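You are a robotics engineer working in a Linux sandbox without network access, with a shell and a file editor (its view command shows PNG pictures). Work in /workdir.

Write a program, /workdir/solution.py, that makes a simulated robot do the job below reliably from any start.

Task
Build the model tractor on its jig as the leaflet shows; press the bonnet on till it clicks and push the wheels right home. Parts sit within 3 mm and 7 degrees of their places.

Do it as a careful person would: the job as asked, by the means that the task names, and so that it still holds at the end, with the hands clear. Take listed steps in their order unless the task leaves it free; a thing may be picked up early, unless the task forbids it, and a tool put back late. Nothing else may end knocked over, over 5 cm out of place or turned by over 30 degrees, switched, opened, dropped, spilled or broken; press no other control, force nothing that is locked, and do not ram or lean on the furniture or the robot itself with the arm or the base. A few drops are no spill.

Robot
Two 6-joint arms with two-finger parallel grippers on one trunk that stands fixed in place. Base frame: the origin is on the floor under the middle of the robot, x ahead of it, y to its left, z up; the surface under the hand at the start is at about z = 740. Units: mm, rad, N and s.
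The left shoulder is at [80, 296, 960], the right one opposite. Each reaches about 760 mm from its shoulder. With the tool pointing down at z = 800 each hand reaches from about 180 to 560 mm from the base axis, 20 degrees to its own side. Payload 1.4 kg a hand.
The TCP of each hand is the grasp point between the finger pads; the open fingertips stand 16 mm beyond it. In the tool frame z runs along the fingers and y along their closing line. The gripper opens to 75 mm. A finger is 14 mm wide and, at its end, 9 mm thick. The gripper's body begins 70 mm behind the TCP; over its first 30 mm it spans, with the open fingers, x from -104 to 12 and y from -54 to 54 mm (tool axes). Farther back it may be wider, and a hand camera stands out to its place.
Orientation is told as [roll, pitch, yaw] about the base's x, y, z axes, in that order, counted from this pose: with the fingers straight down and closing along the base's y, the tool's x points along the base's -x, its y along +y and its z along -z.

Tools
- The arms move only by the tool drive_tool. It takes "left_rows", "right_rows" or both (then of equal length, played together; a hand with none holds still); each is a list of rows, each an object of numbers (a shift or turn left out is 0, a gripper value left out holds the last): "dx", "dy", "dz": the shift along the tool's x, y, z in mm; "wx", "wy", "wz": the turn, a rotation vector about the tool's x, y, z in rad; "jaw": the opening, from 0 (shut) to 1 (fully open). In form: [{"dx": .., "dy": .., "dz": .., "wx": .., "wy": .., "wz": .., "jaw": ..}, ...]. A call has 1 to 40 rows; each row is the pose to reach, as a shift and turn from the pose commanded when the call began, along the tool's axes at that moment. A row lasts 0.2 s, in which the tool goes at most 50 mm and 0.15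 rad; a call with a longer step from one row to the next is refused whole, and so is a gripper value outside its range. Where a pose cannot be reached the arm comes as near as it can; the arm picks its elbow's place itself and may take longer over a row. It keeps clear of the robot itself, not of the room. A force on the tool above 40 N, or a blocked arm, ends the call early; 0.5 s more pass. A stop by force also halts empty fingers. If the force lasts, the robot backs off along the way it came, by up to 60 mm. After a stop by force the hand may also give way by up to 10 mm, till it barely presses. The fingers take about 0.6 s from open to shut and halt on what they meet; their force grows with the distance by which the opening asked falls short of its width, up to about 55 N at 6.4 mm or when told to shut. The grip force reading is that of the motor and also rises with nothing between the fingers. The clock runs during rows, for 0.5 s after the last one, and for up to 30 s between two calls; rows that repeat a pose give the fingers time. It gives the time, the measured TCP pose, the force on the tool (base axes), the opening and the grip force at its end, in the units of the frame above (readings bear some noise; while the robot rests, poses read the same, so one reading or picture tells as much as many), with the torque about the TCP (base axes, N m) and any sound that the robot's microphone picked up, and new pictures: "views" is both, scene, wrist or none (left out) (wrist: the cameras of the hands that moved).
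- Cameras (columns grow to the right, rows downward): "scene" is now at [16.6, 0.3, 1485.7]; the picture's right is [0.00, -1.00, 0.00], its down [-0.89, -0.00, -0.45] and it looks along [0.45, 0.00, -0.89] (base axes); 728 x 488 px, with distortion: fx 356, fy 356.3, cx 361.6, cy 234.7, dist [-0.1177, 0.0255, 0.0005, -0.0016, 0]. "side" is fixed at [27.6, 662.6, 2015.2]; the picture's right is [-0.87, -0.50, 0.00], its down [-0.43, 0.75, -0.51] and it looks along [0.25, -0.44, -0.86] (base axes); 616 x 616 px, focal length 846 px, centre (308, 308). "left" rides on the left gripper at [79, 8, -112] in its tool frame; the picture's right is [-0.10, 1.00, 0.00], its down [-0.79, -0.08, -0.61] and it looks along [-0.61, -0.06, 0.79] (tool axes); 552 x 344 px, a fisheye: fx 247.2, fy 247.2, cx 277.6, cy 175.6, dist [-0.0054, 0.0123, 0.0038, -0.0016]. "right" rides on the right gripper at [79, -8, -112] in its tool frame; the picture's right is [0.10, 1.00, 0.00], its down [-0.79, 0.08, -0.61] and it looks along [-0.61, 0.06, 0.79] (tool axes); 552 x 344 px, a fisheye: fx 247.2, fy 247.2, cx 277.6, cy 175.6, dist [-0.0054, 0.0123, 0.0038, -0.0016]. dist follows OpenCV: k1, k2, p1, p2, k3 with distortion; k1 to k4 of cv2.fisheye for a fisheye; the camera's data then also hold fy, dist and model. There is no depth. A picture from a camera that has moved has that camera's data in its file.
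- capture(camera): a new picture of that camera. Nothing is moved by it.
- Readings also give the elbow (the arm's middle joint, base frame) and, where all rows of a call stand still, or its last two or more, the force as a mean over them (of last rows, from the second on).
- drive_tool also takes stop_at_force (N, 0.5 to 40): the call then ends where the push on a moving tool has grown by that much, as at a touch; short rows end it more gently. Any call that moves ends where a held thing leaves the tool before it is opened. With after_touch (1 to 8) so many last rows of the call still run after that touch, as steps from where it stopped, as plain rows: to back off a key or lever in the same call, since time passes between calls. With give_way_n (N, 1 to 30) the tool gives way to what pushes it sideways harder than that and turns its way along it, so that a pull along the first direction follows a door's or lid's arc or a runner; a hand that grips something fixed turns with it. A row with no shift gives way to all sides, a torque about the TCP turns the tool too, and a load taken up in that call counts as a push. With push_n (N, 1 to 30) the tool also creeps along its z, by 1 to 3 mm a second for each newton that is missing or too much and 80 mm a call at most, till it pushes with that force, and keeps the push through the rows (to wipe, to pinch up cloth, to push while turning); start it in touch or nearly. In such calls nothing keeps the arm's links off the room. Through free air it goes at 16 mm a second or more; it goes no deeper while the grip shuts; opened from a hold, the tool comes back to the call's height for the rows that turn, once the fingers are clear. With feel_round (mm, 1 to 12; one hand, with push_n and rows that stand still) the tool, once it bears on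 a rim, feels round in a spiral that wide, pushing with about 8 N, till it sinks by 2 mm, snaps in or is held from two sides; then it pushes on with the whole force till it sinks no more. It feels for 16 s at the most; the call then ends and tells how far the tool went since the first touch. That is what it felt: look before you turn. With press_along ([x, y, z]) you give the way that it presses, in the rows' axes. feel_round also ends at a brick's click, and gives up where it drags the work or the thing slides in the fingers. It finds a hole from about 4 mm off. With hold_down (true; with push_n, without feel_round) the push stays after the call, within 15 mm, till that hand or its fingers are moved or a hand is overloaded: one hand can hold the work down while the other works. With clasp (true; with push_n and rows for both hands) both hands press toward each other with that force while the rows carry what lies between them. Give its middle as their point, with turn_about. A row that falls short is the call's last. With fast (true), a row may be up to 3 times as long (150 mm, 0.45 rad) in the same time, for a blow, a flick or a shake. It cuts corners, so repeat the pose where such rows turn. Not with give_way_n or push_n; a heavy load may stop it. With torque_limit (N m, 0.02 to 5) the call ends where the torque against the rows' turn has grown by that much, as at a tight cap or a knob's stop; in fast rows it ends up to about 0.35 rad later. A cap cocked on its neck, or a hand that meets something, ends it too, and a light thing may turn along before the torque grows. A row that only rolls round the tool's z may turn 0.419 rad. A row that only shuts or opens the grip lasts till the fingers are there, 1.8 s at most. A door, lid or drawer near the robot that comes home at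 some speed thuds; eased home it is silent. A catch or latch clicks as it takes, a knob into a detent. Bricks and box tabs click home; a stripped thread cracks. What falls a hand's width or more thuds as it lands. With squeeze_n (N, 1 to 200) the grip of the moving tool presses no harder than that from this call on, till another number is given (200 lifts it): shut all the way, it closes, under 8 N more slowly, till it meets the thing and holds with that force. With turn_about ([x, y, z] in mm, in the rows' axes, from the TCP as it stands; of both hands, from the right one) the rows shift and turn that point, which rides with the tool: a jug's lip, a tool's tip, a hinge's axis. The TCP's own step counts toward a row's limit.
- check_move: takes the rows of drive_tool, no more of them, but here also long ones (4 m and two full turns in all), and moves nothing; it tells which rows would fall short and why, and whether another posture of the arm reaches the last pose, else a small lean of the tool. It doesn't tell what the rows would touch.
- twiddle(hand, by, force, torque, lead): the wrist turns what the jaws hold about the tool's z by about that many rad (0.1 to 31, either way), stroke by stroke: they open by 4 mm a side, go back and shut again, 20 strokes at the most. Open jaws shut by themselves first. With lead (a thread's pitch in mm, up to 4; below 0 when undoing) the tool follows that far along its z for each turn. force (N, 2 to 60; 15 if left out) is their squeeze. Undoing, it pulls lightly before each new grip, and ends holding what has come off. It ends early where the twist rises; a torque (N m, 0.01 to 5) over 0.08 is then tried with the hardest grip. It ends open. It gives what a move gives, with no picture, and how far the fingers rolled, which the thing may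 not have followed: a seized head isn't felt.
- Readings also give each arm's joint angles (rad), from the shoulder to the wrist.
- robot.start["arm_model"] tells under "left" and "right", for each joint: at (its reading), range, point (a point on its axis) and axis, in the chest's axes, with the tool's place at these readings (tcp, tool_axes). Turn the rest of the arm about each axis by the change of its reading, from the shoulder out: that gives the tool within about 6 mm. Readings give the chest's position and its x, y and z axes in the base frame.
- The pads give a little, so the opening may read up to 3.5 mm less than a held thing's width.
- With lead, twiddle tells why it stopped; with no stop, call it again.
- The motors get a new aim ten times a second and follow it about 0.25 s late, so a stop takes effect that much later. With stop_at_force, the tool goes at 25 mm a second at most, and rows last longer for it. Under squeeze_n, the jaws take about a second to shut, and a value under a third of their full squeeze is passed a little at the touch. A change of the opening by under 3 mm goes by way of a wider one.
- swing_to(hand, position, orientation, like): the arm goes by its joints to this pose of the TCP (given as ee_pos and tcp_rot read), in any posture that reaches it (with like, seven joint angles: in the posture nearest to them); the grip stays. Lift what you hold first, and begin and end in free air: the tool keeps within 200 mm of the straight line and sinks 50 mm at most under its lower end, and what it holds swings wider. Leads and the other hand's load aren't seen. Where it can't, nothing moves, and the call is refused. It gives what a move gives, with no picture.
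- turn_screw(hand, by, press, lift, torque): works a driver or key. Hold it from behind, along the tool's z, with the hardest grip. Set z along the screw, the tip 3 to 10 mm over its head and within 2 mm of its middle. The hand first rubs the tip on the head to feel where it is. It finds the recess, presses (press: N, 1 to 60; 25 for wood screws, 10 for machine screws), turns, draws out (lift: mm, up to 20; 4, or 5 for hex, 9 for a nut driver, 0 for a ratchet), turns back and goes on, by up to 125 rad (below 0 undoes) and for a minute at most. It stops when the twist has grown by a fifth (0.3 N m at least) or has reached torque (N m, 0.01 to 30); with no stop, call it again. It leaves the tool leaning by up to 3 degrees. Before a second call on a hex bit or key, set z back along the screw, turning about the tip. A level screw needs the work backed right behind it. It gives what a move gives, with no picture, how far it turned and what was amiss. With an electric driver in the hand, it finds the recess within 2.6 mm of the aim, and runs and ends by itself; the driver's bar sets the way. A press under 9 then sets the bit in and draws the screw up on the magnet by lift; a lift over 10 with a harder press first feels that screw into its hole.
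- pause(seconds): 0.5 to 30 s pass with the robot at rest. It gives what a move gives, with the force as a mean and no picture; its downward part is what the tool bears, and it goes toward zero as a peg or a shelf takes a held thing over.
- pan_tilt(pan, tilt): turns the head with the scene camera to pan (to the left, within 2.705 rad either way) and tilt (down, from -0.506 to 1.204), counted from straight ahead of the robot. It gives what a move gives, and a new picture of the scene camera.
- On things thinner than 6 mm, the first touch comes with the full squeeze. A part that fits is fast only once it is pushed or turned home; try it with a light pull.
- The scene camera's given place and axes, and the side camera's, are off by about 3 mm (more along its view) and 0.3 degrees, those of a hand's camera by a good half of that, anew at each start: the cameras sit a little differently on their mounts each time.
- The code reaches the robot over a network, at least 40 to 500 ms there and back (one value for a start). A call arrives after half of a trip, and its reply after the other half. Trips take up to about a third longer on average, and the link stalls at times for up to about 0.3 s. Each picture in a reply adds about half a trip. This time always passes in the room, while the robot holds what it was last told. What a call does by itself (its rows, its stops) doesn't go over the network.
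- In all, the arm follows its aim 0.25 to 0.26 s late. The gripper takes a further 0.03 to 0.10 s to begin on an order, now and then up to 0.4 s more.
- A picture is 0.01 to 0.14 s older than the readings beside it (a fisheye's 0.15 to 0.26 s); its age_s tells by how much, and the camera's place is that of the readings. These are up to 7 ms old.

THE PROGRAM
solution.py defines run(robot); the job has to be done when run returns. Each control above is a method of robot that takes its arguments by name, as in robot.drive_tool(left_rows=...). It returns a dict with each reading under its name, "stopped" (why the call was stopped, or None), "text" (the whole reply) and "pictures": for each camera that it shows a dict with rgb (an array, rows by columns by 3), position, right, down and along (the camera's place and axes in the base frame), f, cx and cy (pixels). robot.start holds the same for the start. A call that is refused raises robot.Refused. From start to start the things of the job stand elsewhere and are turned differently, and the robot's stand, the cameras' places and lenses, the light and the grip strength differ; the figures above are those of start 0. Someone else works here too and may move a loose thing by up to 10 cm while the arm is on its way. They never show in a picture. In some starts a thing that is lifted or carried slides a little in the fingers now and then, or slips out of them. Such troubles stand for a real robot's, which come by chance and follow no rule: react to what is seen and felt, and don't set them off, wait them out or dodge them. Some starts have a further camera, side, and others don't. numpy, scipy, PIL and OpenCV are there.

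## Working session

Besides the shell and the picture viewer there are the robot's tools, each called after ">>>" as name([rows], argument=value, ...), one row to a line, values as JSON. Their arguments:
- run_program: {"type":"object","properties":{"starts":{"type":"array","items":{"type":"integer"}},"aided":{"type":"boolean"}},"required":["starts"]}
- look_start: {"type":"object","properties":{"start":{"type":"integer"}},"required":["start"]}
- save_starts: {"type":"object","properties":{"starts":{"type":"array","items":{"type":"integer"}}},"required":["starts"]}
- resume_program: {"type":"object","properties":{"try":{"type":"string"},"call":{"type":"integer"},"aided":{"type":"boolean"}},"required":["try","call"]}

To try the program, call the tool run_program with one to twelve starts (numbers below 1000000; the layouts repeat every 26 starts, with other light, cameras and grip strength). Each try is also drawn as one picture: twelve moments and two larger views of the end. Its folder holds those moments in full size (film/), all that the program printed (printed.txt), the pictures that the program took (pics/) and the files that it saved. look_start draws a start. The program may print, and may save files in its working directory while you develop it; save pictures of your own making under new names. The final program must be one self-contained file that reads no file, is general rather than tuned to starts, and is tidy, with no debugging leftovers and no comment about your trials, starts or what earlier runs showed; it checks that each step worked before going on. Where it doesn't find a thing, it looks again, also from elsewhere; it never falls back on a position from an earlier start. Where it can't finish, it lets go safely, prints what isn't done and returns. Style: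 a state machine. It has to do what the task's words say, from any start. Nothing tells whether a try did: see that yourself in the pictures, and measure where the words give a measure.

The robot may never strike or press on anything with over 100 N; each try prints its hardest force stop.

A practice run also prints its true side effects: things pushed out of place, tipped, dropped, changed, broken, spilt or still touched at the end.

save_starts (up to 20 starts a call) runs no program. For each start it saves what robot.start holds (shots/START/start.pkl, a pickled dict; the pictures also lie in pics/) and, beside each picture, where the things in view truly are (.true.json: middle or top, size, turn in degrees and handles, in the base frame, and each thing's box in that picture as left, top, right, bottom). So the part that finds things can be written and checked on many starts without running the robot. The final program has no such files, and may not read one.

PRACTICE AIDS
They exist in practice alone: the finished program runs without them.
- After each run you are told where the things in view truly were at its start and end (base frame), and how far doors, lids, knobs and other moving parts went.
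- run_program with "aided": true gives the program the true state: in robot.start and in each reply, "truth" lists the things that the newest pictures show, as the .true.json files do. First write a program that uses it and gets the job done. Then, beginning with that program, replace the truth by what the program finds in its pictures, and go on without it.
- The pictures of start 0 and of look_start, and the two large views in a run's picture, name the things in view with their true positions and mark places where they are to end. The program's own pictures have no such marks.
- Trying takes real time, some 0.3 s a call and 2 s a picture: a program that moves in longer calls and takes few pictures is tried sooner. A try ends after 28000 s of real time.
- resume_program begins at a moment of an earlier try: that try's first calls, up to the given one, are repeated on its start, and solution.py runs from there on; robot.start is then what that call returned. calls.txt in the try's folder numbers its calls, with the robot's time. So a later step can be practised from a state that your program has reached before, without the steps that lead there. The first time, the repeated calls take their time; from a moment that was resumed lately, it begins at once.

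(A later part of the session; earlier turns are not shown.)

View /workdir/v/a.png

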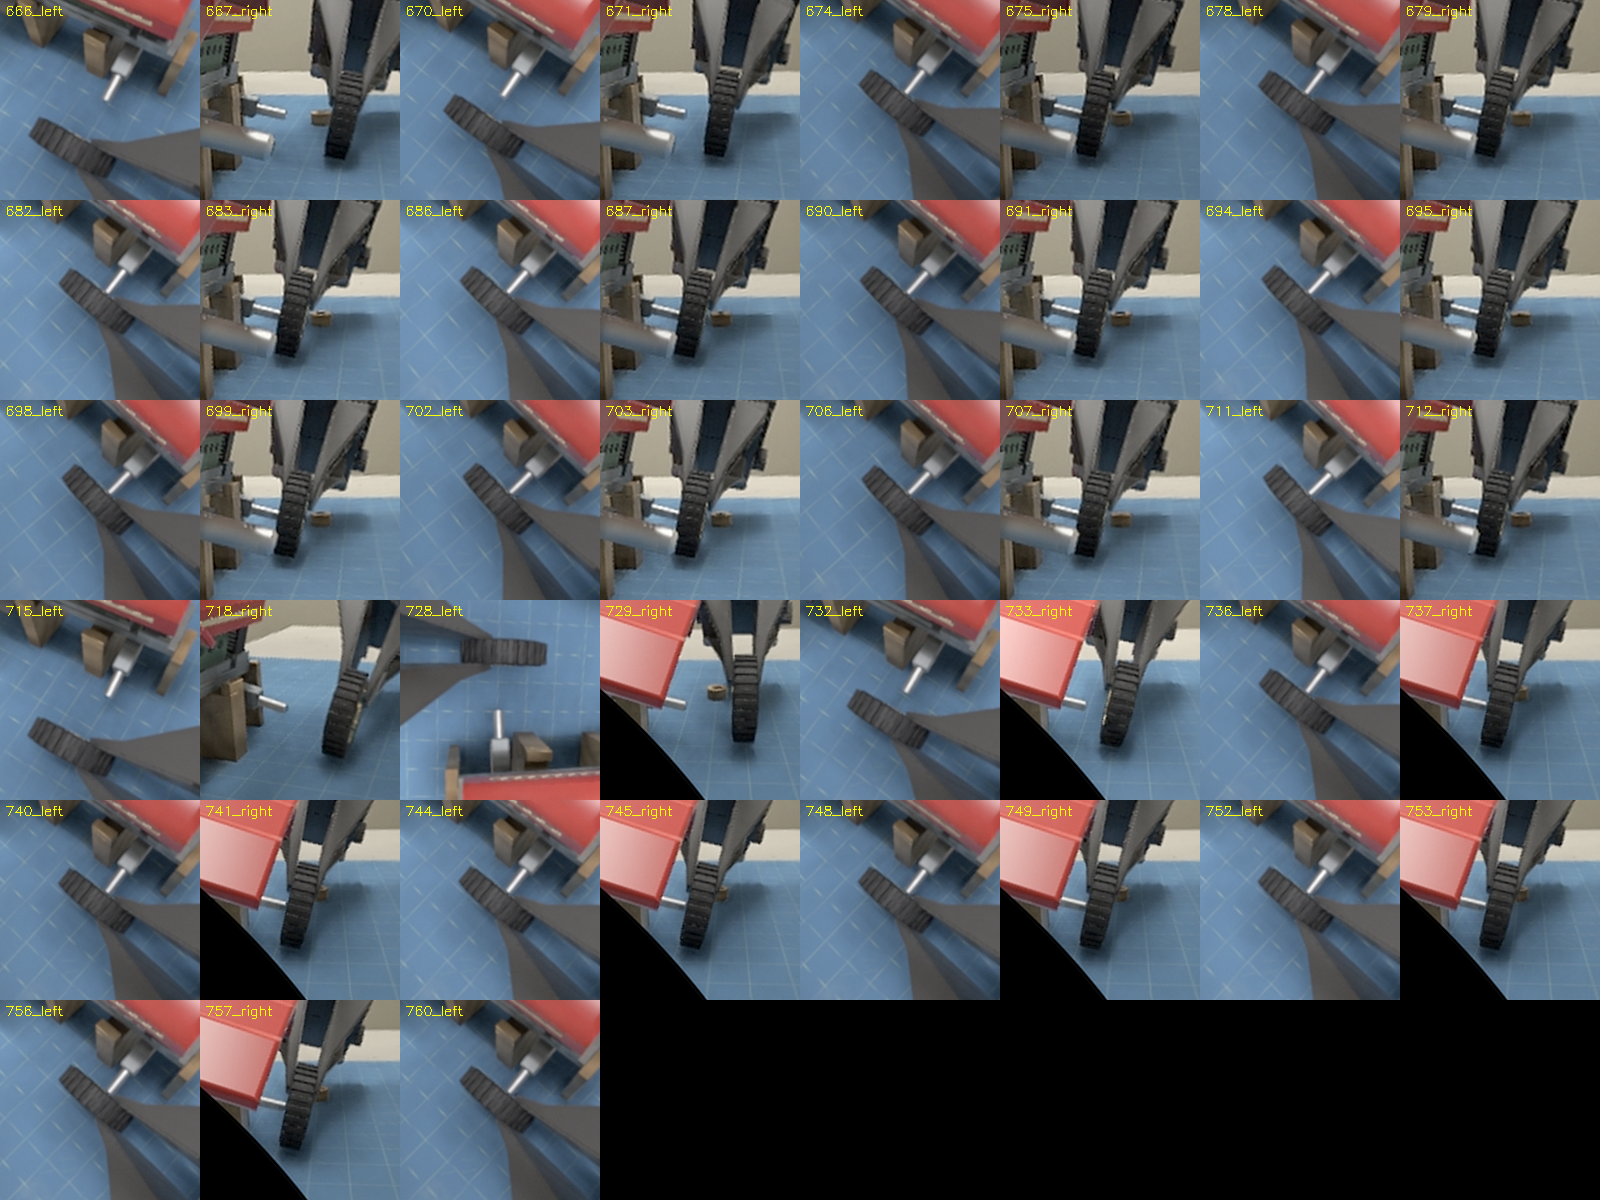

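```bash
cd /workdir && cat src/68_survey.py src/50_sight.py src/47_slots.py
```

```text
# ----------------------------------------------------------------------------------------------
# Finding the board and the parts
# ----------------------------------------------------------------------------------------------
MAT_HEIGHT = 750.0
HEAD_AIMS = [(0, 1.05), (0, 0.9), (0.3, 1.0), (-0.3, 1.0), (0, 1.2), (0.6, 0.9), (-0.6, 0.9)]
SEARCH_SPOTS = [(60, -60), (60, 60), (120, -230), (-20, -250), (-100, 0), (100, 260), (-60, 280), (0, 420), (0, -420)]


def cube(middle, half):
    return np.asarray(middle) + box(pm(half), pm(half), (0, half), '')[0][0]


def slanted(d):
    """A price for directions of view: least for one that is steep, but clear of the glare from above."""
    return 6 * (d[:, 2] + 0.83) ** 2 + 8 * np.maximum(-d[:, 2] - 0.9, 0)


def has_moved(thing, view):
    """Whether the colours at a thing's place have changed since the head last saw it."""
    pts = apply(thing.place, thing.shape.skin)
    colours = [each.colours(each.pixels(pts)[0][None])[0] for each in (thing.overview, view)]
    return (size(colours[0] - colours[1]) > 45).mean() > 0.15


class Survey:
    def __init__(self, cell):
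        self.cell, self.mistakes = cell, []

    def find_board(self):
        for pan, tilt in HEAD_AIMS:
            board = find_board(self.cell.ask('pan_tilt', pan=pan, tilt=tilt)['pictures']['scene'], MAT_HEIGHT)
            if board is not None:
                return self.cell.set_board(board)
        raise Setback('the board is not to be seen')

    def calibrate(self, arm):
        """Looks at the mat's corners and at the chassis, to learn where the camera and the fingers truly are."""
        cell = self.cell
        targets = [(-60, 230 * arm.sign, 0), (100, 230 * arm.sign, 0), (0, 70, 50), (0, -55, 60)]
        for attempt in range(9):
            if len(arm.calibration.samples) < len(targets):
                cell.go_to_see([arm], cube(targets[len(arm.calibration.samples)], 20), [],
                               lambda d: 2 * (d[:, 2] + 1) + cell.random.random(len(d)), 200, 300)
                view = cell.look(arm)
                if attempt == 0:
                    self.find_fingers(arm, view)
        cell.park(arm)
        if len(arm.calibration.samples) < len(targets):
            raise Setback(f"the {arm.side} camera does not find the mat's grid")

    @staticmethod
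    def find_fingers(arm, view):
        fingers = Shape(both_sides(moved(FINGER.solids, pose(EY * arm.opening / 2)), 1), 2)
        view = copy(view)
        view.cam, view.eye, view.robot, view.trust = arm.read_mount, arm.read_mount[:3, 3], [(PALM, pose())], 1.0
        fit = fit_edges(fingers, pose(), [view], [], leeway(1.7, 0.2))
        arm.mount = inv(fit.pose) @ arm.read_mount
        note('mount', show(fit.pose), '%.2f' % fit.share)

    def find_chassis(self):
        if self.cell.follow_base(self.cell.chassis, self.cell.views) < FAIR_SHARE:
            raise Setback('the chassis is not on its jig')

    def take_stock(self):
        """From the head: notices which loose parts have moved, and finds those whose places are not known."""
        cell = self.cell
        cell.park(*cell.arms)
        view = cell.look_from_head()
        for thing in cell.loose():
            if thing.overview and thing.place is not None and has_moved(thing, view):
                note('changed', thing.kind)
                thing.forget()
            thing.overview = view
        self.find_in_holders(view)
        self.find_in(view)

    def mistaken(self, kind, spot):
        """Whether a close look has shown that no such part lies there."""
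        return any(sought == kind and size((at - spot)[:2]) < 20 for sought, at in self.mistakes)

    def find_in_holders(self, view):
        cell = self.cell
        for thing in cell.missing():
            for place in HOLDERS.get(thing.kind, []):
                taken = any(size(T[:3, 3] - place) < 15 for shape, T in cell.bodies() if shape is thing.shape)
                if not taken and not self.mistaken(thing.kind, place):
                    patch = Patch(view, place + thing.shape.middle, 80, 1.5, cell.bodies())
                    found = match(thing.shape, pose(place), [patch], 3)
                    note('holder', thing.kind, '%.2f' % found.quality)
                    if found.quality > -0.22:
                        thing.place = pose(place)
                        break

    def find_in(self, view):
        cell = self.cell
        if not cell.missing():
            return
        patch = Patch(view, np.array([60, 0, 8.0]), (280, 560), 2.0, cell.bodies())
        for thing in cell.missing():
            spots = [spot for spot in patch.spots(thing.kind) if not self.mistaken(thing.kind, spot)]
            rivals = sum(MAIN_PAINTS[other.kind] == MAIN_PAINTS[thing.kind] for other in cell.missing())
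            found = max((recognise(thing.kind, spot, [view], cell.bodies(), 4 + 0.5 * thing.shape.radius)
                         for spot in spots[:rivals + 1]), key=lambda found: found.worth, default=None)
            if found and found.quality > 0.15:
                thing.place = found.pose
                patch.allow_for(*thing.body)

    def search(self, thing):
        """Looks round with the hands for a part that the head does not see."""
        cell = self.cell
        for x, y in SEARCH_SPOTS:
            with suppress(Setback):
                pts = cube((x, y, 0), 45)
                arm = cell.go_to_see(cell.arms, pts, cell.bodies(), lambda d: d[:, 0] + d[:, 2], 230, 330)
                self.find_in(cell.look(arm))
                cell.park(arm)
            if thing.place is not None:
                return
        self.mistakes = []
        raise Setback(f'the {thing.kind} is not to be seen')

    def examine(self, thing):
        """Finds how a part lies, from two sides or more; and its neighbours too, where they show."""
        cell, views = self.cell, []
        spot, pts = thing.middle, apply(thing.place, thing.shape.few_points)
        for _ in range(4):
            seen = np.array([unit(spot - view.eye) for view in views] + [EZ])
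            arm = cell.go_to_see(cell.arms, pts, cell.bodies(thing),
                                 lambda d: slanted(d) + 12 * np.maximum(d @ seen.T - 0.75, 0).sum(1), 160, 260)
            views.append(cell.look(arm))
            if len(views) > 1 and self.identify(thing, views):
                break
        else:
            self.mistakes.append((thing.kind, spot))
            thing.forget()
        if not thing.examined:
            raise Setback(f'the {thing.kind} is not where it seemed to be')
        for other in cell.loose():
            if other.place is not None and not other.examined and size(other.middle - spot) < 130:
                pts = apply(other.place, other.shape.skin)
                if all(view.sees(pts, cell.bodies(other)).mean() > 0.7 for view in views):
                    self.identify(other, views)

    def look_over(self, pts, directions):
        """Views of some points on the tractor, from near each of the directions."""
        cell, views = self.cell, []
        for direction in unit(directions):
            with suppress(Setback):
                arm = cell.go_to_see(cell.free_arms(), pts, [], lambda d: 6 * (1 - d @ direction), 170, 290)
                views.append(cell.look(arm))
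        if not views:
            raise Setback('no hand can look at the tractor')
        cell.follow_base(cell.chassis, views)
        return views

    def seating(self, thing, slot, views):
        """Measures a part at its slot, and tells whether it is 'home', 'near' to that or 'away'."""
        cell = self.cell
        seat, way_out = cell.nearest_seat(slot, thing.place), cell.slot_pose(slot)[1]
        guesses = [seat, shifted(seat, way_out * 4), shifted(seat, way_out * slot.depth * 0.7)]
        guesses += [thing.place] * bool(apart(thing.place, seat)[0] < slot.depth + 8)
        fit = max((fit_edges(thing.shape, guess, views, cell.bodies(thing), leeway(1.2, 2.5)) for guess in guesses),
                  key=lambda fit: fit.share - apart(fit.pose, seat)[0] / 100)
        distance, angle = apart(fit.pose, seat)
        note('  seating', slot.name, off(fit.pose, seat), '%.2f %.0f' % (fit.share, fit.length), cell.robot.file)
        if fit.length < 12:
            return 'home'
        if fit.share < FAIR_SHARE:
            return 'away'
        thing.place = fit.pose
        return 'home' if distance < 2.2 and angle < 6.5 else 'near'

    def identify(self, thing, views):
        """Sets the pose of the part that the views show at a thing's place: itself, or one of its paint and size."""
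        cell = self.cell
        rivals = {other.kind: other for other in cell.loose() if not other.examined and other.kind not in HOLDERS
                  and MAIN_PAINTS[other.kind] == MAIN_PAINTS[thing.kind]}
        doubt = 4 + 0.4 * thing.shape.radius
        found, which = max(((recognise(kind, thing.middle, views, cell.bodies(thing), doubt), other)
                            for kind, other in {**rivals, thing.kind: thing}.items()), key=lambda pair: pair[0].worth)
        note('  identify', thing.kind, which.kind, 'q%.2f e%.2f' % (found.quality, found.share), show(found.pose))
        if found.share < 0.42 or found.quality < (0.3 if found.share < 0.58 else 0.12):
            return False
        thing.forget()
        which.place, which.examined = found.pose, True
        return True
# ----------------------------------------------------------------------------------------------
# Pictures, and fitting a shape's edges to them. A body is a pair of a shape and its pose.
# ----------------------------------------------------------------------------------------------
MAT_COLOUR = np.array([85.0, 122.0, 158.0])

# With the white balance set by the mat: the ends and the width of each paint's streak of chroma, and its brightness.
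PAINTS = {
    'mat': (-0.245 - 0.135j, -0.30 - 0.165j, 0.015, 35, 180),
    'line': (-0.25 - 0.14j, 0j, 0.015, 120, 300),
    'table': (0.035 + 0.028j, 0.08 + 0.065j, 0.012, 110, 300),
    'floor': (0j, 0.22 + 0.09j, 0.03, 0, 130),
    'wood': (0.1 + 0.07j, 0.3 + 0.2j, 0.03, 18, 200),
    'red': (0.24 + 0.01j, 1.05 + 0.03j, 0.05, 20, 230),
    'yellow': (0.2 + 0.26j, 0.58 + 0.44j, 0.06, 45, 240),
    'green': (-0.04 + 0.085j, -0.19 + 0.01j, 0.03, 16, 130),
    'cream': (-0.02 + 0.03j, 0.16 + 0.16j, 0.03, 55, 240),
    'black': (-0.15 - 0.09j, 0.04 + 0.03j, 0.02, 0, 100),
    'grille': (-0.18 - 0.11j, 0.07 + 0.05j, 0.02, 0, 150),
    'grey': (-0.07 - 0.04j, 0.02 + 0.02j, 0.015, 45, 300),
    'steel': (-0.19 - 0.11j, 0.08 + 0.05j, 0.02, 55, 400),
}
PAINTS['hole'] = PAINTS['robot'] = PAINTS['black']


def likeness(colours, paint):
    """How well colours suit a paint, from 0 to 1."""
    start, end, width, dark, light = PAINTS[paint]
    level = colours.mean(-1) + 10
    along = (colours @ np.exp(2j * np.pi / 3 * np.arange(3)) / (1.5 * level) - start) * abs(end - start) / (end - start)
    off = np.maximum(np.abs(along - np.clip(along.real, 0, abs(end - start))) - width, 0) / (0.012 + 0.9 / level)
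    beyond = np.log(level / np.clip(level, dark + 10, light + 10)) / 0.12
    return np.exp(-0.5 * np.minimum(off ** 2 + beyond ** 2, 50))


def reach_along(bodies, eye, dirs):
    """How far each ray from the eye gets before it meets one of the bodies."""
    reach = np.full(len(dirs), np.inf)
    for shape, T in bodies:
        reach = np.minimum(reach, shape.hits(apply(inv(T), eye), dirs @ T[:3, :3])[0])
    return reach


def in_frame(lens, pts, border):
    """Pixels of points given in camera axes, and whether the picture holds them."""
    uv = lens.project(pts)
    inside = (uv > border).all(-1) & (uv < (lens.width - border, lens.height - border)).all(-1) & (pts[..., 2] > 0)
    return uv, inside & (size(uv - lens.c) < (268 - border if lens.fisheye else 380))


def white_balance(rgb, otherwise):
    mat = rgb[::2, ::2][mat_mask(rgb)[::2, ::2]]
    return MAT_COLOUR / np.median(mat, 0) if len(mat) > 1000 else otherwise


class View:
    """A picture, the pose of its camera, and the bodies of the robot as they were then."""

    def __init__(self, picture, cam, robot, balance, trust=1.0):
        self.rgb, self.lens, self.cam, self.robot = picture['rgb'], Lens(picture), cam, robot
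        self.balance, self.trust, self.eye = balance, trust, cam[:3, 3]

    def pixels(self, pts, border=4):
        return in_frame(self.lens, apply(inv(self.cam), pts), border)

    def sees(self, pts, others):
        d = pts - self.eye
        return self.pixels(pts)[1] & (reach_along([*self.robot, *others], self.eye, unit(d)) > size(d) - 1)

    def colours(self, uv):
        """Balanced colours at a grid of pixels."""
        found = cv2.remap(self.rgb, uv.astype(np.float32), None, cv2.INTER_CUBIC, borderMode=cv2.BORDER_REPLICATE)
        return found * self.balance

    def steps(self, uv, normals, span, sides):
        """Places (px along each normal) and odds of the likeliest steps in colour between the paints of two sides."""
        ts = np.arange(-span - 1.5, span + 1.51, 0.5)
        at, along = uv[:, None] + normals[:, None] * ts[:, None], (normals[:, ::-1] * [0.8, -0.8])[:, None]
        profile = sum(self.colours(at + k * along) for k in (-1, 0, 1)) / 3
        tone = 14 * np.sqrt(profile + 25)
        slope = size(tone[:, 2:] - tone[:, :-2])
        before, here, after = slope[:, 1:-3], slope[:, 2:-2], slope[:, 3:-1]
        places = ts[3:-3] + 0.25 * (before - after) / np.minimum(before - 2 * here + after, -1e-6)
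        odds = np.clip((here - 3.5) / 24, 0, 1) * (here > before) * (here >= after)
        for paints, facing, colours in zip(sides, sides[::-1], (profile[:, :-6], profile[:, 6:])):
            for paint in set(paints) | set(facing) - {''}:
                if paint:
                    mine, beside = paints == paint, (paints == '') & (facing == paint)
                    odds[mine] *= 0.15 + 0.85 * likeness(colours[mine], paint)
                    odds[beside] *= 1 - 0.75 * likeness(colours[beside], paint)
        best = np.argsort(-odds, 1)[:, :4]
        return np.take_along_axis(places, best, 1), np.take_along_axis(odds, best, 1)

    def trace(self, shape, T, others, doubt):
        """For the edges that show: slopes (px) for a nudge of the pose, steps found within doubt (mm), and weights."""
        edges, eye = shape.edges, apply(inv(T), self.eye)
        d = edges.p - eye
        a, b = (edges.n1 * unit(d)).sum(1), (edges.n2 * unit(d)).sum(1)
        some = np.nonzero((a * b < 0) | (edges.sharp & (np.maximum(a, b) < -0.12)))[0]
        some = some[self.sees(apply(T, edges.p[some]), others)]
        some = some[shape.hits(eye, unit(d[some]))[0] > size(d[some]) - 0.8]
        if len(some) < 4:
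            return np.zeros((0, 6)), np.zeros((0, 4)), np.zeros((0, 4)), np.zeros(0)
        pts = apply(T, edges.p[some])
        uv = self.pixels(pts)[0]
        slopes = np.stack([self.pixels(pts + 0.01 * e)[0] - uv for e in np.eye(3)], -1) * 100
        along = np.einsum('nij,nj->ni', slopes, edges.t[some] @ T[:3, :3].T)
        normals = unit(along)[:, ::-1] * [1, -1]
        J = np.einsum('ni,nij->nj', normals, slopes)
        aside = (1.5 * J / (J * J).sum(1, keepdims=True)) @ T[:3, :3]
        sides = [shape.paints_met(eye, d[some] + k * aside) for k in (-1, 1)]
        span = np.clip(np.ceil(doubt * np.median(size(J))), 3, 16)
        weights = np.minimum(size(along) * shape.spacing / 2, 1) * np.where(sides[0] == sides[1], 0.5, 1)
        weights *= np.where((np.array(shape.paints)[edges.solid[some]] == 'steel') & edges.sharp[some], 0.3, 1)
        return np.hstack([J, np.cross(pts - T[:3, 3], J)]), *self.steps(uv, normals, span, sides), weights


def leeway(shift, degrees):
    """The information that stands for so much doubt about a pose."""
    return np.diag(np.r_[np.broadcast_to(shift, 3), deg(np.broadcast_to(degrees, 3))] ** -2.0)


FAIR_SHARE = 0.35
SCATTER = np.random.default_rng(0).normal(size=(24, 6)) * (np.arange(24) > 0)[:, None]


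def fit_edges(shape, guess, views, others, prior):
    """The pose near a guess that suits the views, with its covariance and the share of its edges found."""
    spread = np.linalg.cholesky(np.linalg.inv(prior))
    T, nudges = guess, SCATTER @ spread.T
    wide = 2.5 * (size(spread[:3]).max() + shape.radius * size(spread[3:]).max() / 2)
    for doubt, widths in ((wide, (2.5, 2.0, 1.5, 1.2, 1.0, 1.0)), (0, (1.2, 1.0, 0.8, 0.8))):
        traces = [view.trace(shape, T, others, doubt) for view in views]
        J, places, odds, lengths = map(np.concatenate, zip(*traces))
        weights = np.concatenate([trace[3] * view.trust / (1 + trace[3].sum() / 60)
                                  for view, trace in zip(views, traces)])
        squares = (J[:, :, None] * J[:, None]).reshape(-1, 36)
        for width in widths:
            misses = places - (nudges @ J.T)[..., None]
            near = odds * np.exp(-0.5 * np.minimum((misses / width) ** 2, 50))
            total, off = near.sum(-1), gap(T, guess) - nudges
            share = weights / (total + 0.15) / width ** 2
            H = prior + ((share * total) @ squares).reshape(-1, 6, 6)
            pull = (share * (near * misses).sum(-1)) @ J + off @ prior
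            nudges = nudges + 1.3 * np.linalg.solve(H, pull[..., None])[..., 0]
        best = np.argmax(np.log(total + 0.15) @ weights - ((off @ prior) * off).sum(1) / 2)
        T, nudges = nudged(T, nudges[best]), np.zeros((1, 6))
    return SimpleNamespace(pose=T, doubt=np.linalg.inv(H[0]), length=lengths.sum(),
                           share=(total[0] / (total[0] + 0.15)) @ lengths / (lengths.sum() + 1e-9))
# ----------------------------------------------------------------------------------------------
# The leaflet's steps
# ----------------------------------------------------------------------------------------------
def slot(name, place, depth, forces=(5, 8, 11), way_out=EZ, nose=0.0, on='chassis', clicks=False, covered=False):
    """Where a part belongs on what carries it, how deep it goes in, the pushes to try, the way that it comes out,
    and how far its leading face lies from its origin."""
    return SimpleNamespace(name=name, kind=name.split(',')[0], place=place, depth=depth, forces=forces,
                           way_out=np.asarray(way_out, float), nose=nose, on=on, clicks=clicks, covered=covered)


SIDES = ((1, 'right'), (-1, 'left'))
AXLE_PUSHES = (3, 3.5, 4)  # a harder push from the side would shove the chassis off its jig
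SLOTS = [
    slot('radiator', pose((0, 80.9, 45.9)), 5.8, covered=True),
    slot('engine', pose((0, 39.8, 46.7)), 4.7, covered=True),
    slot('bonnet', pose((0, 44.8, 71.9)), 14, (14, 22, 31), clicks=True),
    slot('exhaust', pose((0, 17.1, 22.0)), 9.6, on='bonnet'),
    slot('seat', pose((0, -56, 63.7)), 9.0),
    slot('steering wheel', pose((0, -16, 93.9)), 11.3),
    *[slot(f'mudguard, {side}', spin(EZ, 90 - 90 * s, (28 * s, -55, 58.7)), 10.0) for s, side in SIDES],
    *[slot(f'front wheel, {side}', pose((40.2 * s, 70, 31.8)), 16.4, AXLE_PUSHES, s * EX, 6.5) for s, side in SIDES],
    *[slot(f'rear wheel, {side}', pose((47 * s, -55.1, 50.4)), 24.2, AXLE_PUSHES, s * EX, 10.9) for s, side in SIDES],
]
```

>>> save_starts(starts=[242,246])

```text
shots/242: start.pkl, pics/000_scene.true.json, pics/000_right.true.json, pics/000_left.true.json, pics/000_side.true.json
shots/246: start.pkl, pics/000_scene.true.json, pics/000_right.true.json, pics/000_left.true.json, pics/000_side.true.json
```

```bash
cd /workdir && cat src/60_arm.py src/25_calibration.py
```

```text
# ----------------------------------------------------------------------------------------------
# One arm. Its joints are soft and have friction and backlash, so a command has to lead the wanted
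# angle by a lag that depends on the way that the joint goes. "Links" are angles past the backlash.
# ----------------------------------------------------------------------------------------------
FULL_OPENING = 75.0
LEVERS = np.array([450, 450, 380, 230, 200, 110])


class Setback(Exception):
    """A step could not be done as planned."""


class NoWay(Setback):
    """A move was not begun, since the arm could not have made it."""


def effort(change):
    """About how far (mm) the hand sweeps in a change of the joint angles."""
    return size(change * LEVERS)


class Arm:
    FRICTION = np.array([9.0, 21.0, 16.0, 17.0, 15.0, 15.0]) * 1e-3
    SAG = np.array([0.0, -3.0, -5.0, 1.0, 0.0, 0.0]) * 1e-3
    STIFFNESS = np.array([80.0, 80.0, 80.0, 15.0, 6.0, 5.0]) * 1e3

    def __init__(self, start, side):
        self.side, self.sign = side, 1 if side == 'left' else -1
        self.chain = Chain(start, side)
        self.command = read_pose(start, side)
        self.mount = self.read_mount = inv(self.command) @ camera_pose(start['pictures'][side])
        self.lens = Lens(start['pictures'][side])
        home = spin(EZ, 16 * self.sign, (300, 370 * self.sign, 1110)) @ spin(EY, -30) @ pose(R=TOOL_DOWN)
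        self.home = self.chain.ik(home)[0]
        self.calibration = Calibration(self.chain, self.mount, pose())
        self.q = self.chain.ik(self.command)[0]
        self.slack, self.trail, self.letdowns, self.aim, self.retreat = np.zeros(6), [self.home], [], None, None
        self.lags = np.array([self.SAG, self.SAG + self.FRICTION, self.SAG - self.FRICTION])
        self.opening, self.stopped_at = start[side + '_gripper_width'], None

    @property
    def links(self):
        return self.q - self.calibration.backlash * self.slack

    @property
    def tool(self):
        return self.tool_at(self.links)

    def tool_at(self, links):
        return self.calibration.camera(links, 0)[0] @ inv(self.mount)

    def limbs(self, links, tools):
        """Balls that stand for the forearm and the wrist behind true tool poses."""
        read, axes, points = self.chain.frames(links)
        elbow, wrist, motor = points[..., 2, :], points[..., 3, :], points[..., 4, :] + 22 * axes[..., 4, :]
        return [(LIMB, tools @ inv(read) @ pose(p)) for p in [*np.linspace(elbow, wrist, 5), motor]]

    def bodies(self, links=None, opening=None, finger=FINGER_HULL, palm=PALM_HULL):
        links = self.links if links is None else links
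        tools = self.tool_at(links)
        return self.limbs(links, tools) + hand_bodies(tools, self.opening if opening is None else opening, finger, palm)

    def trunk_room(self, links, opening=None):
        """How much nearer the arm may come to the trunk, both as it reads and as it truly is."""
        read, opening = self.chain.fk(links), self.opening if opening is None else opening
        pts = outline_points(self.limbs(links, read)[2:] + hand_bodies(read, opening))
        true = apply(inv(self.calibration.from_base) @ self.tool_at(links) @ inv(read), pts)
        return np.minimum(trunk_distance(pts) - 10, trunk_distance(true) - 2).min(-1)

    def links_for(self, tools, rounds=3):
        """Link angles for true tool poses in the board frame, and their margins (rad)."""
        links, margin = self.chain.ik(inv(self.calibration.from_base) @ tools)
        links, margin, tools = links.reshape(-1, 6), np.reshape(margin, -1), np.asarray(tools)
        near = np.nonzero(margin > -0.15)[0]
        for _ in range(rounds if len(near) else 0):
            error = self.chain.fk(links[near]) @ inv(self.tool_at(links[near]))
            links[near], margin[near] = self.chain.ik(error @ tools.reshape(-1, 4, 4)[near])
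        return links.reshape(tools.shape[:-2] + (6,)), margin.reshape(tools.shape[:-2])

    def links_along(self, tools):
        """Link angles for the poses of a move; with a joint at its end, the tool turns rather than leave its way."""
        reached = tools
        for _ in range(6):
            links, margin = self.links_for(pose(tools[..., :3, 3], reached[..., :3, :3]))
            if margin.min() > 0.015:
                break
            links = np.clip(links, self.chain.lo + 0.02, self.chain.hi - 0.02)
            reached = self.tool_at(links)
        return links

    def dislike(self, tools):
        """A price for tool poses like those at which a step has failed."""
        return sum(2.5 * np.exp(-(distance / 40) ** 2 - (angle / 25) ** 2)
                   for distance, angle in (apart(tools, tool) for tool in self.letdowns))

    def read(self, reply, passed=()):
        """Takes in a reading; passed holds the link angles that the arm was led through."""
        q = self.chain.ik(read_pose(reply, self.side))[0]
        self.opening = reply[self.side + '_gripper_width']
        if len(passed):
            steps = np.diff([self.links, *passed], axis=0)
            for step in steps * (np.abs(steps) > 1e-3):
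                self.slack = np.clip(self.slack + step / 0.006, -1, 1)
        self.q = q

    def lead(self, ways):
        """By how much the command has to lead joints that go up (1), down (-1) or stay (0)."""
        return self.lags[ways, np.arange(6)]

    def led(self, path):
        """Commands that lead the joints along a path of link angles."""
        ways = [np.zeros(6, int)]
        for step in np.diff([self.links, *path], axis=0):
            ways.append(np.where(np.abs(step) > 3e-4, np.sign(step), ways[-1]).astype(int))
        return path + self.lead(np.array(ways[1:]))

    def learn_lags(self, ways):
        lag = self.chain.ik(self.command)[0] - self.links
        self.lags[ways, np.arange(6)] += 0.6 * np.clip(lag - self.lead(ways), -0.02, 0.02)

    def bearing(self, point, force):
        """What the commands need on top for the tool to press with a force (N) at a point."""
        _, axes, points = self.chain.frames(self.links)
        to_base = inv(self.calibration.from_base)
        return np.cross(axes, apply(to_base, point) - points) @ (to_base[:3, :3] @ force) / self.STIFFNESS


class Stroke:
    """A short straight move after a run-up of every joint. It ends alike each time, despite their friction."""

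    RUN_UP = np.array([16.0, 25.0, 25.0, 30.0, 30.0, 30.0]) * 1e-3

    def __init__(self, arm, goal, way_out, length, room):
        """The run-up is shortened, or a joint that hardly moves gets it from the other side, where room asks for it."""
        line, margin = arm.links_for(shifted(goal, np.outer(np.linspace(length, 0, round(length / 5.3) + 1), way_out)))
        if margin.min() < 0.015:
            raise Setback(f'the {arm.side} hand is at the end of its reach')
        moves = line[-1] - line[0]
        options = np.array(list(product((1, 0.6, 0.3), *[(1, -1)[:1 + idle] for idle in np.abs(moves) * LEVERS < 2.5])))
        shares, flips = options[:, :1], options[:, 1:]
        ways = np.where(flips * moves > 0, 1, -1)
        starts = line[-1] - ways * np.maximum(shares * self.RUN_UP, flips * np.abs(moves))
        rooms = room(np.vstack([starts, line[0]]), np.vstack([starts - ways * arm.FRICTION, line[0]]))
        lack = np.maximum(min(rooms[-1], 8) - rooms[:-1], 0)
        best = np.argmin(lack ** 2 / 12 + 2 * (1 - shares[:, 0]) + 0.3 * (flips < 0).sum(1))
        line = np.where(flips[best] > 0, line, line[-1])
        self.arm, self.goal, self.ways, self.start = arm, goal, ways[best], line[0]
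        self.path = np.vstack([line[0] + np.outer((1, 1, 0.6, 0.2), starts[best] - line[0]), line, line[-1], line[-1]])
        self.lags = arm.lead(np.outer([-1, -1] + [1] * (len(self.path) - 2), self.ways))

    def rows(self, aim):
        """Link angles and commands, first for the way back to the start, then for the stroke to end at the aim."""
        change = np.diff(self.arm.links_for(np.array([self.goal, aim]))[0], axis=0)
        links, start = self.arm.links, self.start + change[0]
        back = np.linspace(links, start, 2 + int(apart(*self.arm.chain.fk([links, start]))[0] / 6))[1:]
        return np.vstack([back, self.path + change]), np.vstack([self.arm.led(back), self.path + self.lags + change])


def paced(arm, path, step):
    """Link angles for rows along a path, at most step mm (or a matching turn) each, slowing at the end."""
    path = np.array([arm.links, *path])
    path = np.vstack([np.linspace(a, b, 1 + int(np.abs(a - b).max() / 0.05), endpoint=False)
                      for a, b in zip(path, path[1:])] + [path[-1]])
    tools = arm.chain.fk(path)
    distance, angle = apart(tools[:-1], tools[1:])
    gone = np.r_[0, np.cumsum(np.maximum(distance, 6 * angle) / step + 1e-9)]
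    share = np.linspace(0, 1, int(1.3 * gone[-1]) + 3)[1:]
    share = 0.4 * share + 0.6 * share ** 2 * (3 - 2 * share)
    return np.stack([np.interp(share * gone[-1], gone, column) for column in path.T], 1)


def as_rows(start, poses):
    steps = inv(start) @ np.array(poses)
    return [dict(zip(('dx', 'dy', 'dz', 'wx', 'wy', 'wz'), map(float, row)))
            for row in np.hstack([steps[:, :3, 3], turn_of(steps)])]


def within_row_limits(start, poses):
    out = []
    for T in poses:
        d = gap(start, T)
        count = int(max(size(d[:3]) / 46, size(d[3:]) / 0.14)) + 1
        out += [nudged(start, d * (i + 1) / count) for i in range(count)]
        start = T
    return out
class Calibration:
    """Where a hand's camera truly is (board frame) at given joint readings; learns from located pictures."""

    JOINT_SD = np.array([0.04, 0.01, 0.005, 0.0015, 0.01, 0.01, 0.01])
    RIGID_SD = np.repeat([6.0, 0.012, 2.0, 0.004, 1.5], [3, 3, 3, 3, 2])
    BACKLASH = np.array([3.0, 1.0, 1.0, 1.5, 2.0, 3.0]) * 1e-3
    NOISE = np.diag(np.repeat([0.4, 0.0016], 3) ** 2)

    def __init__(self, chain, mount, board):
        self.chain, self.mount, self.from_base = chain, mount, inv(board)
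        self.terms = np.zeros(6 * len(self.JOINT_SD) + len(self.RIGID_SD))
        self.doubt = np.eye(len(self.terms))
        self.samples, self.rest = [], np.zeros(6)

    @property
    def backlash(self):
        learnt = self.terms[:-len(self.RIGID_SD)].reshape(6, -1)[:, 3] * self.JOINT_SD[3]
        return np.maximum(self.BACKLASH - learnt, 3e-4)

    def model(self, q, slack):
        """Camera poses, their slopes for the joints and for the rigid terms, and the joint terms' factors."""
        T, axes, points = self.chain.frames(q)
        load = np.cross(axes, apply(T, (-40, 0, -110))[..., None, :] - points)[..., 2]
        for joint, end, weight in ((1, 2, 1.5), (1, 3, 1.0), (2, 3, 1.0)):
            lever = points[..., end, :] - points[..., joint, :]
            load[..., joint] += weight * np.cross(axes[..., joint, :], lever)[..., 2]
        factors = np.stack([np.ones_like(q), load / 100, np.tanh(load / 5), slack + 0 * q, q - self.chain.at,
                            np.sin(q), np.cos(q)], -1) * self.JOINT_SD
        offsets = (factors * self.terms[:-len(self.RIGID_SD)].reshape(6, -1)).sum(-1) - self.BACKLASH * slack
        T, axes, points = self.chain.frames(q + offsets)
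        R = self.from_base[:3, :3]
        cam, axes, points = self.from_base @ T @ self.mount, axes @ R.T, apply(self.from_base, points)
        eye = cam[..., None, :3, 3]
        J = flip(np.concatenate([np.cross(axes, eye - points), axes], -1))
        rigid = np.zeros(J.shape[:-1] + self.RIGID_SD.shape)
        rigid[..., :6] = np.eye(6)
        rigid[..., :3, 3:6] = flip(np.cross(np.eye(3), eye - points[..., :1, :]))
        rigid[..., :3, 6:9] = rigid[..., 3:, 9:12] = cam[..., :3, :3]
        rigid[..., :3, 12:] = flip(unit(np.diff(points[..., 1:4, :], axis=-2)))
        rigid *= self.RIGID_SD
        return nudged(cam, rigid @ self.terms[-len(self.RIGID_SD):]), J, rigid, factors

    def slopes(self, q, slack):
        """Camera poses, and their slopes for all the learnt terms."""
        cam, J, rigid, factors = self.model(q, slack)
        return cam, np.concatenate([(J[..., None] * factors[..., None, :, :]).reshape(J.shape[:-1] + (-1,)), rigid], -1)

    def camera(self, q, slack):
        """The model, put right near the posture of the last picture."""
        cam, J = self.model(q, slack)[:2]
        if self.samples:
            cam = nudged(cam, self.rest * np.exp(-8 * ((q - self.samples[-1][0]) ** 2).sum(-1, keepdims=True)))
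        return cam, J

    def spread(self, q, slack):
        slopes = self.slopes(q, slack)[1]
        return slopes @ self.doubt @ slopes.T + self.NOISE

    def learn(self, q, slack, cam, information):
        weight = np.linalg.inv(self.NOISE + np.linalg.inv(information + 1e-6 * np.eye(6)))
        self.refit(self.samples[-119:] + [(q, slack, cam, weight)])

    def refit(self, samples):
        self.samples = samples
        qs, slacks, cams, weights = map(np.array, zip(*samples))
        for _ in range(3 if len(qs) < 6 else 1):
            guess, slopes = self.slopes(qs, slacks)
            miss = gap(guess, cams)
            odd = np.einsum('ni,nij,nj->n', miss, weights, miss) * (len(qs) > 12)
            pull = (weights @ slopes / np.sqrt(np.maximum(odd / 25, 1))[:, None, None]).reshape(-1, len(self.terms))
            self.doubt = np.linalg.inv(pull.T @ slopes.reshape(pull.shape) + np.eye(len(self.terms)))
            self.terms = self.terms + self.doubt @ (pull.T @ miss.ravel() - self.terms)
        self.rest = gap(self.model(qs[-1], slacks[-1])[0], cams[-1])
```

```bash
cd /workdir && cat src/80_hands.py
```

```text
# ----------------------------------------------------------------------------------------------
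# What the hands do with a part
# ----------------------------------------------------------------------------------------------
def held_leeway(arm, shift):
    """A held part can only slide and turn between the pads."""
    R = np.kron(np.eye(2), arm.tool[:3, :3])
    return R @ leeway((shift, 0.5, shift), (0.4, 1.5 * shift, 0.4)) @ R.T


def holds(arm, width):
    """Whether the shut fingers' opening suits a part's width; the pads give a little."""
    return max(width - 4.5, 0.75) < arm.opening < width + 2


class Hands:
    def __init__(self, cell):
        self.cell = cell

    def reach(self, arm, tool, way_out, length, within=2.0):
        """Brings the tool to a pose in free air; it does not push on where something holds it up."""
        stroke, aim, miss = self.cell.stroke(arm, tool, way_out, length), tool, np.zeros(6)
        for attempt in range(3):
            self.cell.strike(stroke, aim)
            before, miss = miss, gap(arm.tool, tool)
            note('  reach', miss[:3], np.degrees(miss[3:]))
            if attempt == 0 and size(miss[:3]) < 3 * within:
                arm.learn_lags(stroke.ways)
            if size(miss[:3]) < within:
                return
            if max(miss[2], before[2]) < -within:
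                break
            aim = nudged(aim, miss * min(0.6 if attempt else 1, 3 * within / size(miss[:3])))
        self.cell.ease(arm)
        if size(miss[:3]) > 2 * within:
            raise Setback(f'the {arm.side} hand does not get to its place')

    def grasp(self, arm, thing, step, doubt):
        """Closes a hand on a part, after a last look at it; gives the part's pose in the tool's frame."""
        cell, grasp, width = self.cell, step.grasp, step.width
        arm.aim = thing.pose @ grasp @ step.lean
        cell.travel(arm, arm.links_for(backed(arm.aim))[0], step.opening)
        fit = fit_edges(thing.shape, thing.pose, [cell.look(arm)], cell.bodies(thing), doubt)
        note('  refit', show(fit.pose, thing.pose), '%.2f %.0f' % (fit.share, fit.length), cell.robot.file)
        if fit.share < FAIR_SHARE and fit.length > 12:
            thing.examined = False
            raise Setback(f'the {thing.kind} is not where it was')
        tool = fit.pose @ grasp @ step.lean
        thing.place, thing.examined = fit.pose, False
        arm.retreat = SimpleNamespace(tool=backed(tool), opening=step.opening)
        self.reach(arm, tool, -tool[:3, 2], BACK_OFF)
        cell.set_jaws(arm, 0, 20 if (thing.kind, width) in EDGE_PINCHES else 200)
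        note('  width %.1f of %.1f' % (arm.opening, width), show(arm.tool, tool))
        if not holds(arm, width):
            raise Setback(f'the {arm.side} hand has not got the {thing.kind} as meant')
        meant = inv(arm.tool) @ tool
        return nudged(meant, np.r_[0, -meant[1, 3], 0, np.cross(meant[:3, 1], EY)]) @ inv(grasp)

    def grip(self, thing, step):
        self.cell.park(self.cell.other(step.arm))
        thing.place = step.place
        thing.hold(step.arm, self.grasp(step.arm, thing, step, leeway(0.7, 1)), step.width)

    def take(self, thing, step):
        cell, arm = self.cell, step.arm
        self.grip(thing, step)
        low, grip = arm.tool, thing.grip
        arm.retreat.tool = shifted(low, EZ * LIFT)
        cell.slide(arm, arm.retreat.tool)
        self.check_grip(thing)
        if (thing.kind, thing.width) in EDGE_PINCHES and size(gap(grip, thing.grip)[[3, 5]]) > deg(6):
            cell.slide(arm, shifted(low, 3 * EZ))
            self.let_go(thing)
            raise Setback(f'the {thing.kind} has rolled between the fingers')

    def hand_over(self, thing, step):
        cell, giver, taker = self.cell, step.arm, self.cell.other(step.arm)
        cell.park(taker)
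        giver.aim = step.tool
        cell.travel(giver, giver.links_for(step.tool)[0])
        self.check_grip(thing)
        grip = self.grasp(taker, thing, step, leeway(2.5, 1))
        opening = open_for(thing.width)
        thing.hold(taker, grip, step.width)
        taker.retreat = None
        cell.set_jaws(giver, opening)
        cell.slide(giver, backed(giver.tool, 45))
        self.check_grip(thing)

    def put_down(self, thing, place):
        cell, arm = self.cell, thing.hand
        cell.park(cell.other(arm))
        arm.aim = place @ inv(thing.grip)
        cell.travel(arm, arm.links_for(shifted(arm.aim, EZ * LIFT))[0])
        self.measure_grip(thing, [cell.look(arm)], True)
        tool = place @ inv(thing.grip)
        cell.press(arm, tool, thing.middle, -1.0 * EZ)
        note('  down', show(arm.tool, tool))
        self.let_go(thing)

    def nudge(self, thing, step):
        cell, arm = self.cell, step.arm
        cell.park(cell.other(arm))
        arm.aim = step.tool
        cell.travel(arm, arm.links_for(shifted(step.tool, DESCENT * EZ))[0], 0)
        cell.look(arm)
        arm.retreat = SimpleNamespace(tool=arm.tool, opening=0)
        self.reach(arm, step.tool, EZ, DESCENT, 3.0)
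        thing.place, thing.examined, thing.overview = step.place, False, None
        cell.slide(arm, shifted(step.tool, step.shift), 4)
        cell.slide(arm, shifted(step.tool, step.shift - 10 * unit(step.shift) + DESCENT * EZ))

    def level(self, bonnet, step):
        """Takes the leaning tractor by its bonnet, draws it against the low side of its jig, and sets it down there."""
        cell, arm = self.cell, step.arm
        cell.park(cell.other(arm))
        low_side, cheek = unit([*cell.lean, 0]), np.array([0, 30, 43.0])
        tool = bonnet.slot.place @ inv(self.grasp(arm, bonnet, step, leeway(0.7, 1)))
        cell.press(arm, shifted(arm.tool, 3 * low_side), cheek, 1.5 * low_side)
        cell.press(arm, shifted(tool, 2.5 * low_side), cheek, -4 * EZ)
        note('  levelled', off(arm.tool, tool))
        cell.ease(arm)
        cell.place_base(cell.chassis, pose())
        arm.retreat.tool = backed(arm.tool)
        self.draw_back(arm)

    def let_go(self, thing):
        """Opens the fingers and draws them back, so wide and along such a line as leaves them the most room."""
        cell, arm = self.cell, thing.hand
        cell.ease(arm)
        thing.place, thing.hand = thing.pose, None
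        spares, slants = np.array(list(product((3.5, SPARE_TO_LEAVE, 13, 19, 26), (0, -0.35, 0.35, -0.8, 0.8)))).T
        openings, steps = open_for(thing.width, spares), np.linspace(0, BACK_OFF, 8)
        tools = arm.tool @ pose(unit(np.outer(slants, EX) - EZ)[:, None] * steps[:, None])
        links = arm.links_along(tools)
        distance, angle = apart(arm.tool_at(links[:, -1]), tools[:, -1])
        room = cell.clearance(arm, links.reshape(-1, 6), cell.obstacles(arm), False, np.repeat(openings, len(steps)))
        trunk_room = arm.trunk_room(links[:, -1], openings)[:, None] + 3 + BACK_OFF - steps
        room = np.minimum(room.reshape(len(tools), -1), trunk_room)
        best = np.argmin(np.exp(-room / 3).sum(1) + 0.1 * np.abs(slants) + distance + angle / 4)
        note('  leaves', spares[best], slants[best], room[best])
        arm.retreat = SimpleNamespace(tool=tools[best, -1], opening=openings[best])
        self.draw_back(arm)

    def draw_back(self, arm):
        retreat, arm.retreat = arm.retreat, None
        if not self.cell.held_by(arm):
            self.cell.set_jaws(arm, retreat.opening)
        self.cell.slide(arm, retreat.tool)

    def withdraw(self, arm):
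        """After a setback: takes a hand back into free air, and notes the pose that let it down.
        A bonnet that has clicked is let go, or it would lift the tractor."""
        held = self.cell.held_by(arm)
        if held and arm.opening < max(held.width - 6, 0.75):
            held.drop()
        elif held and held.kind == 'bonnet' and self.cell.latched:
            self.let_go(held)
        if arm.aim is not None:
            arm.letdowns.append(arm.aim)
            arm.aim = None
        if arm.retreat:
            self.draw_back(arm)

    def measure_grip(self, thing, views, wide):
        """Finds how a held part lies between the fingers; gives the share of its edges that were found."""
        arm, others = thing.hand, self.cell.bodies(thing)
        prior = held_leeway(arm, 0.5 if not wide else 1.3 if len(views) == 1 else 2.0)
        last = arm.tool @ nudged(thing.first_grip, gap(thing.first_grip, thing.grip) * (1, 0.6, 1, 0.6, 1, 0.6))
        down = unit(np.cross(arm.tool[:3, 1], np.cross(-EZ + 0.05 * arm.tool[:3, 2], arm.tool[:3, 1])))
        guesses = [last]
        if wide:
            guesses += [*shifted(last, np.outer((3.5, 7), down)), arm.tool @ thing.first_grip]
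        fits = [fit_edges(thing.shape, guess, views, others, prior) for guess in guesses]
        fit = max(fits, key=lambda fit: fit.share - size(gap(thing.pose, fit.pose)[:3]) / 150)
        note('  grip', show(fit.pose, thing.pose), np.array([f.share for f in fits]) * 100, '%.0f' % fit.length, self.cell.robot.file) if wide else 0
        if wide and fit.share < 0.55 and fit.length > 12:
            twisted = self.twisted_fit(thing, views)
            note('  finds', show(twisted.pose, thing.pose), '%.2f > %.2f %.0f %d' % (fit.share, twisted.share, twisted.length, len(views)))
            if twisted.share > max(fit.share + 0.12, FAIR_SHARE + 0.08) and twisted.length > 25:
                fit, thing.first_grip = twisted, inv(arm.tool) @ twisted.pose
        if fit.share >= FAIR_SHARE:
            thing.grip = inv(arm.tool) @ fit.pose
        return fit.share if fit.length > 12 else FAIR_SHARE

    def twisted_fit(self, thing, views):
        """The best fit of a held part if it has slid or turned far between the pads, or rolled on its edges."""
        pads, others = thing.hand.tool @ pose(9 * EZ), self.cell.bodies(thing)

        def best(changes, prior):
            guesses = pads @ np.array(changes) @ inv(pads) @ thing.pose
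            return max((fit_edges(thing.shape, T, views, others, prior) for T in guesses), key=lambda fit: fit.share)

        slid = best([*spin(EY, np.arange(-30, 31, 10)), *pose(6 * np.array([EX, -EX, EZ, -EZ]))],
                    held_leeway(thing.hand, 2.5))
        rolled_over = best([spin(EY, turn) @ spin(axis, roll)
                            for turn, axis, roll in product((-10, 0, 10), (EX, EZ), (-10, 10))], leeway(3, 4))
        rolled_over.share -= 0.07  # it is the less likely
        return max(slid, rolled_over, key=lambda fit: fit.share)

    def finds_grip(self, thing):
        """Looks with both hands for a held part, and tells whether it is known again how that lies."""
        cell, arm = self.cell, thing.hand
        views, pts = [cell.look(arm)], apply(thing.pose, thing.shape.few_points)
        own = unit(thing.middle - views[0].eye)
        with suppress(Setback):
            views.append(cell.look(cell.go_to_see([cell.other(arm)], pts, cell.bodies(thing),
                                                  lambda d: 2 * np.abs(d @ own), 150, 330)))
        return self.measure_grip(thing, views, True) > FAIR_SHARE

    def check_grip(self, thing):
        if self.measure_grip(thing, [self.cell.look(thing.hand)], True) < FAIR_SHARE:
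            raise Setback(f'the {thing.kind} is not in the hand as it should be')
```

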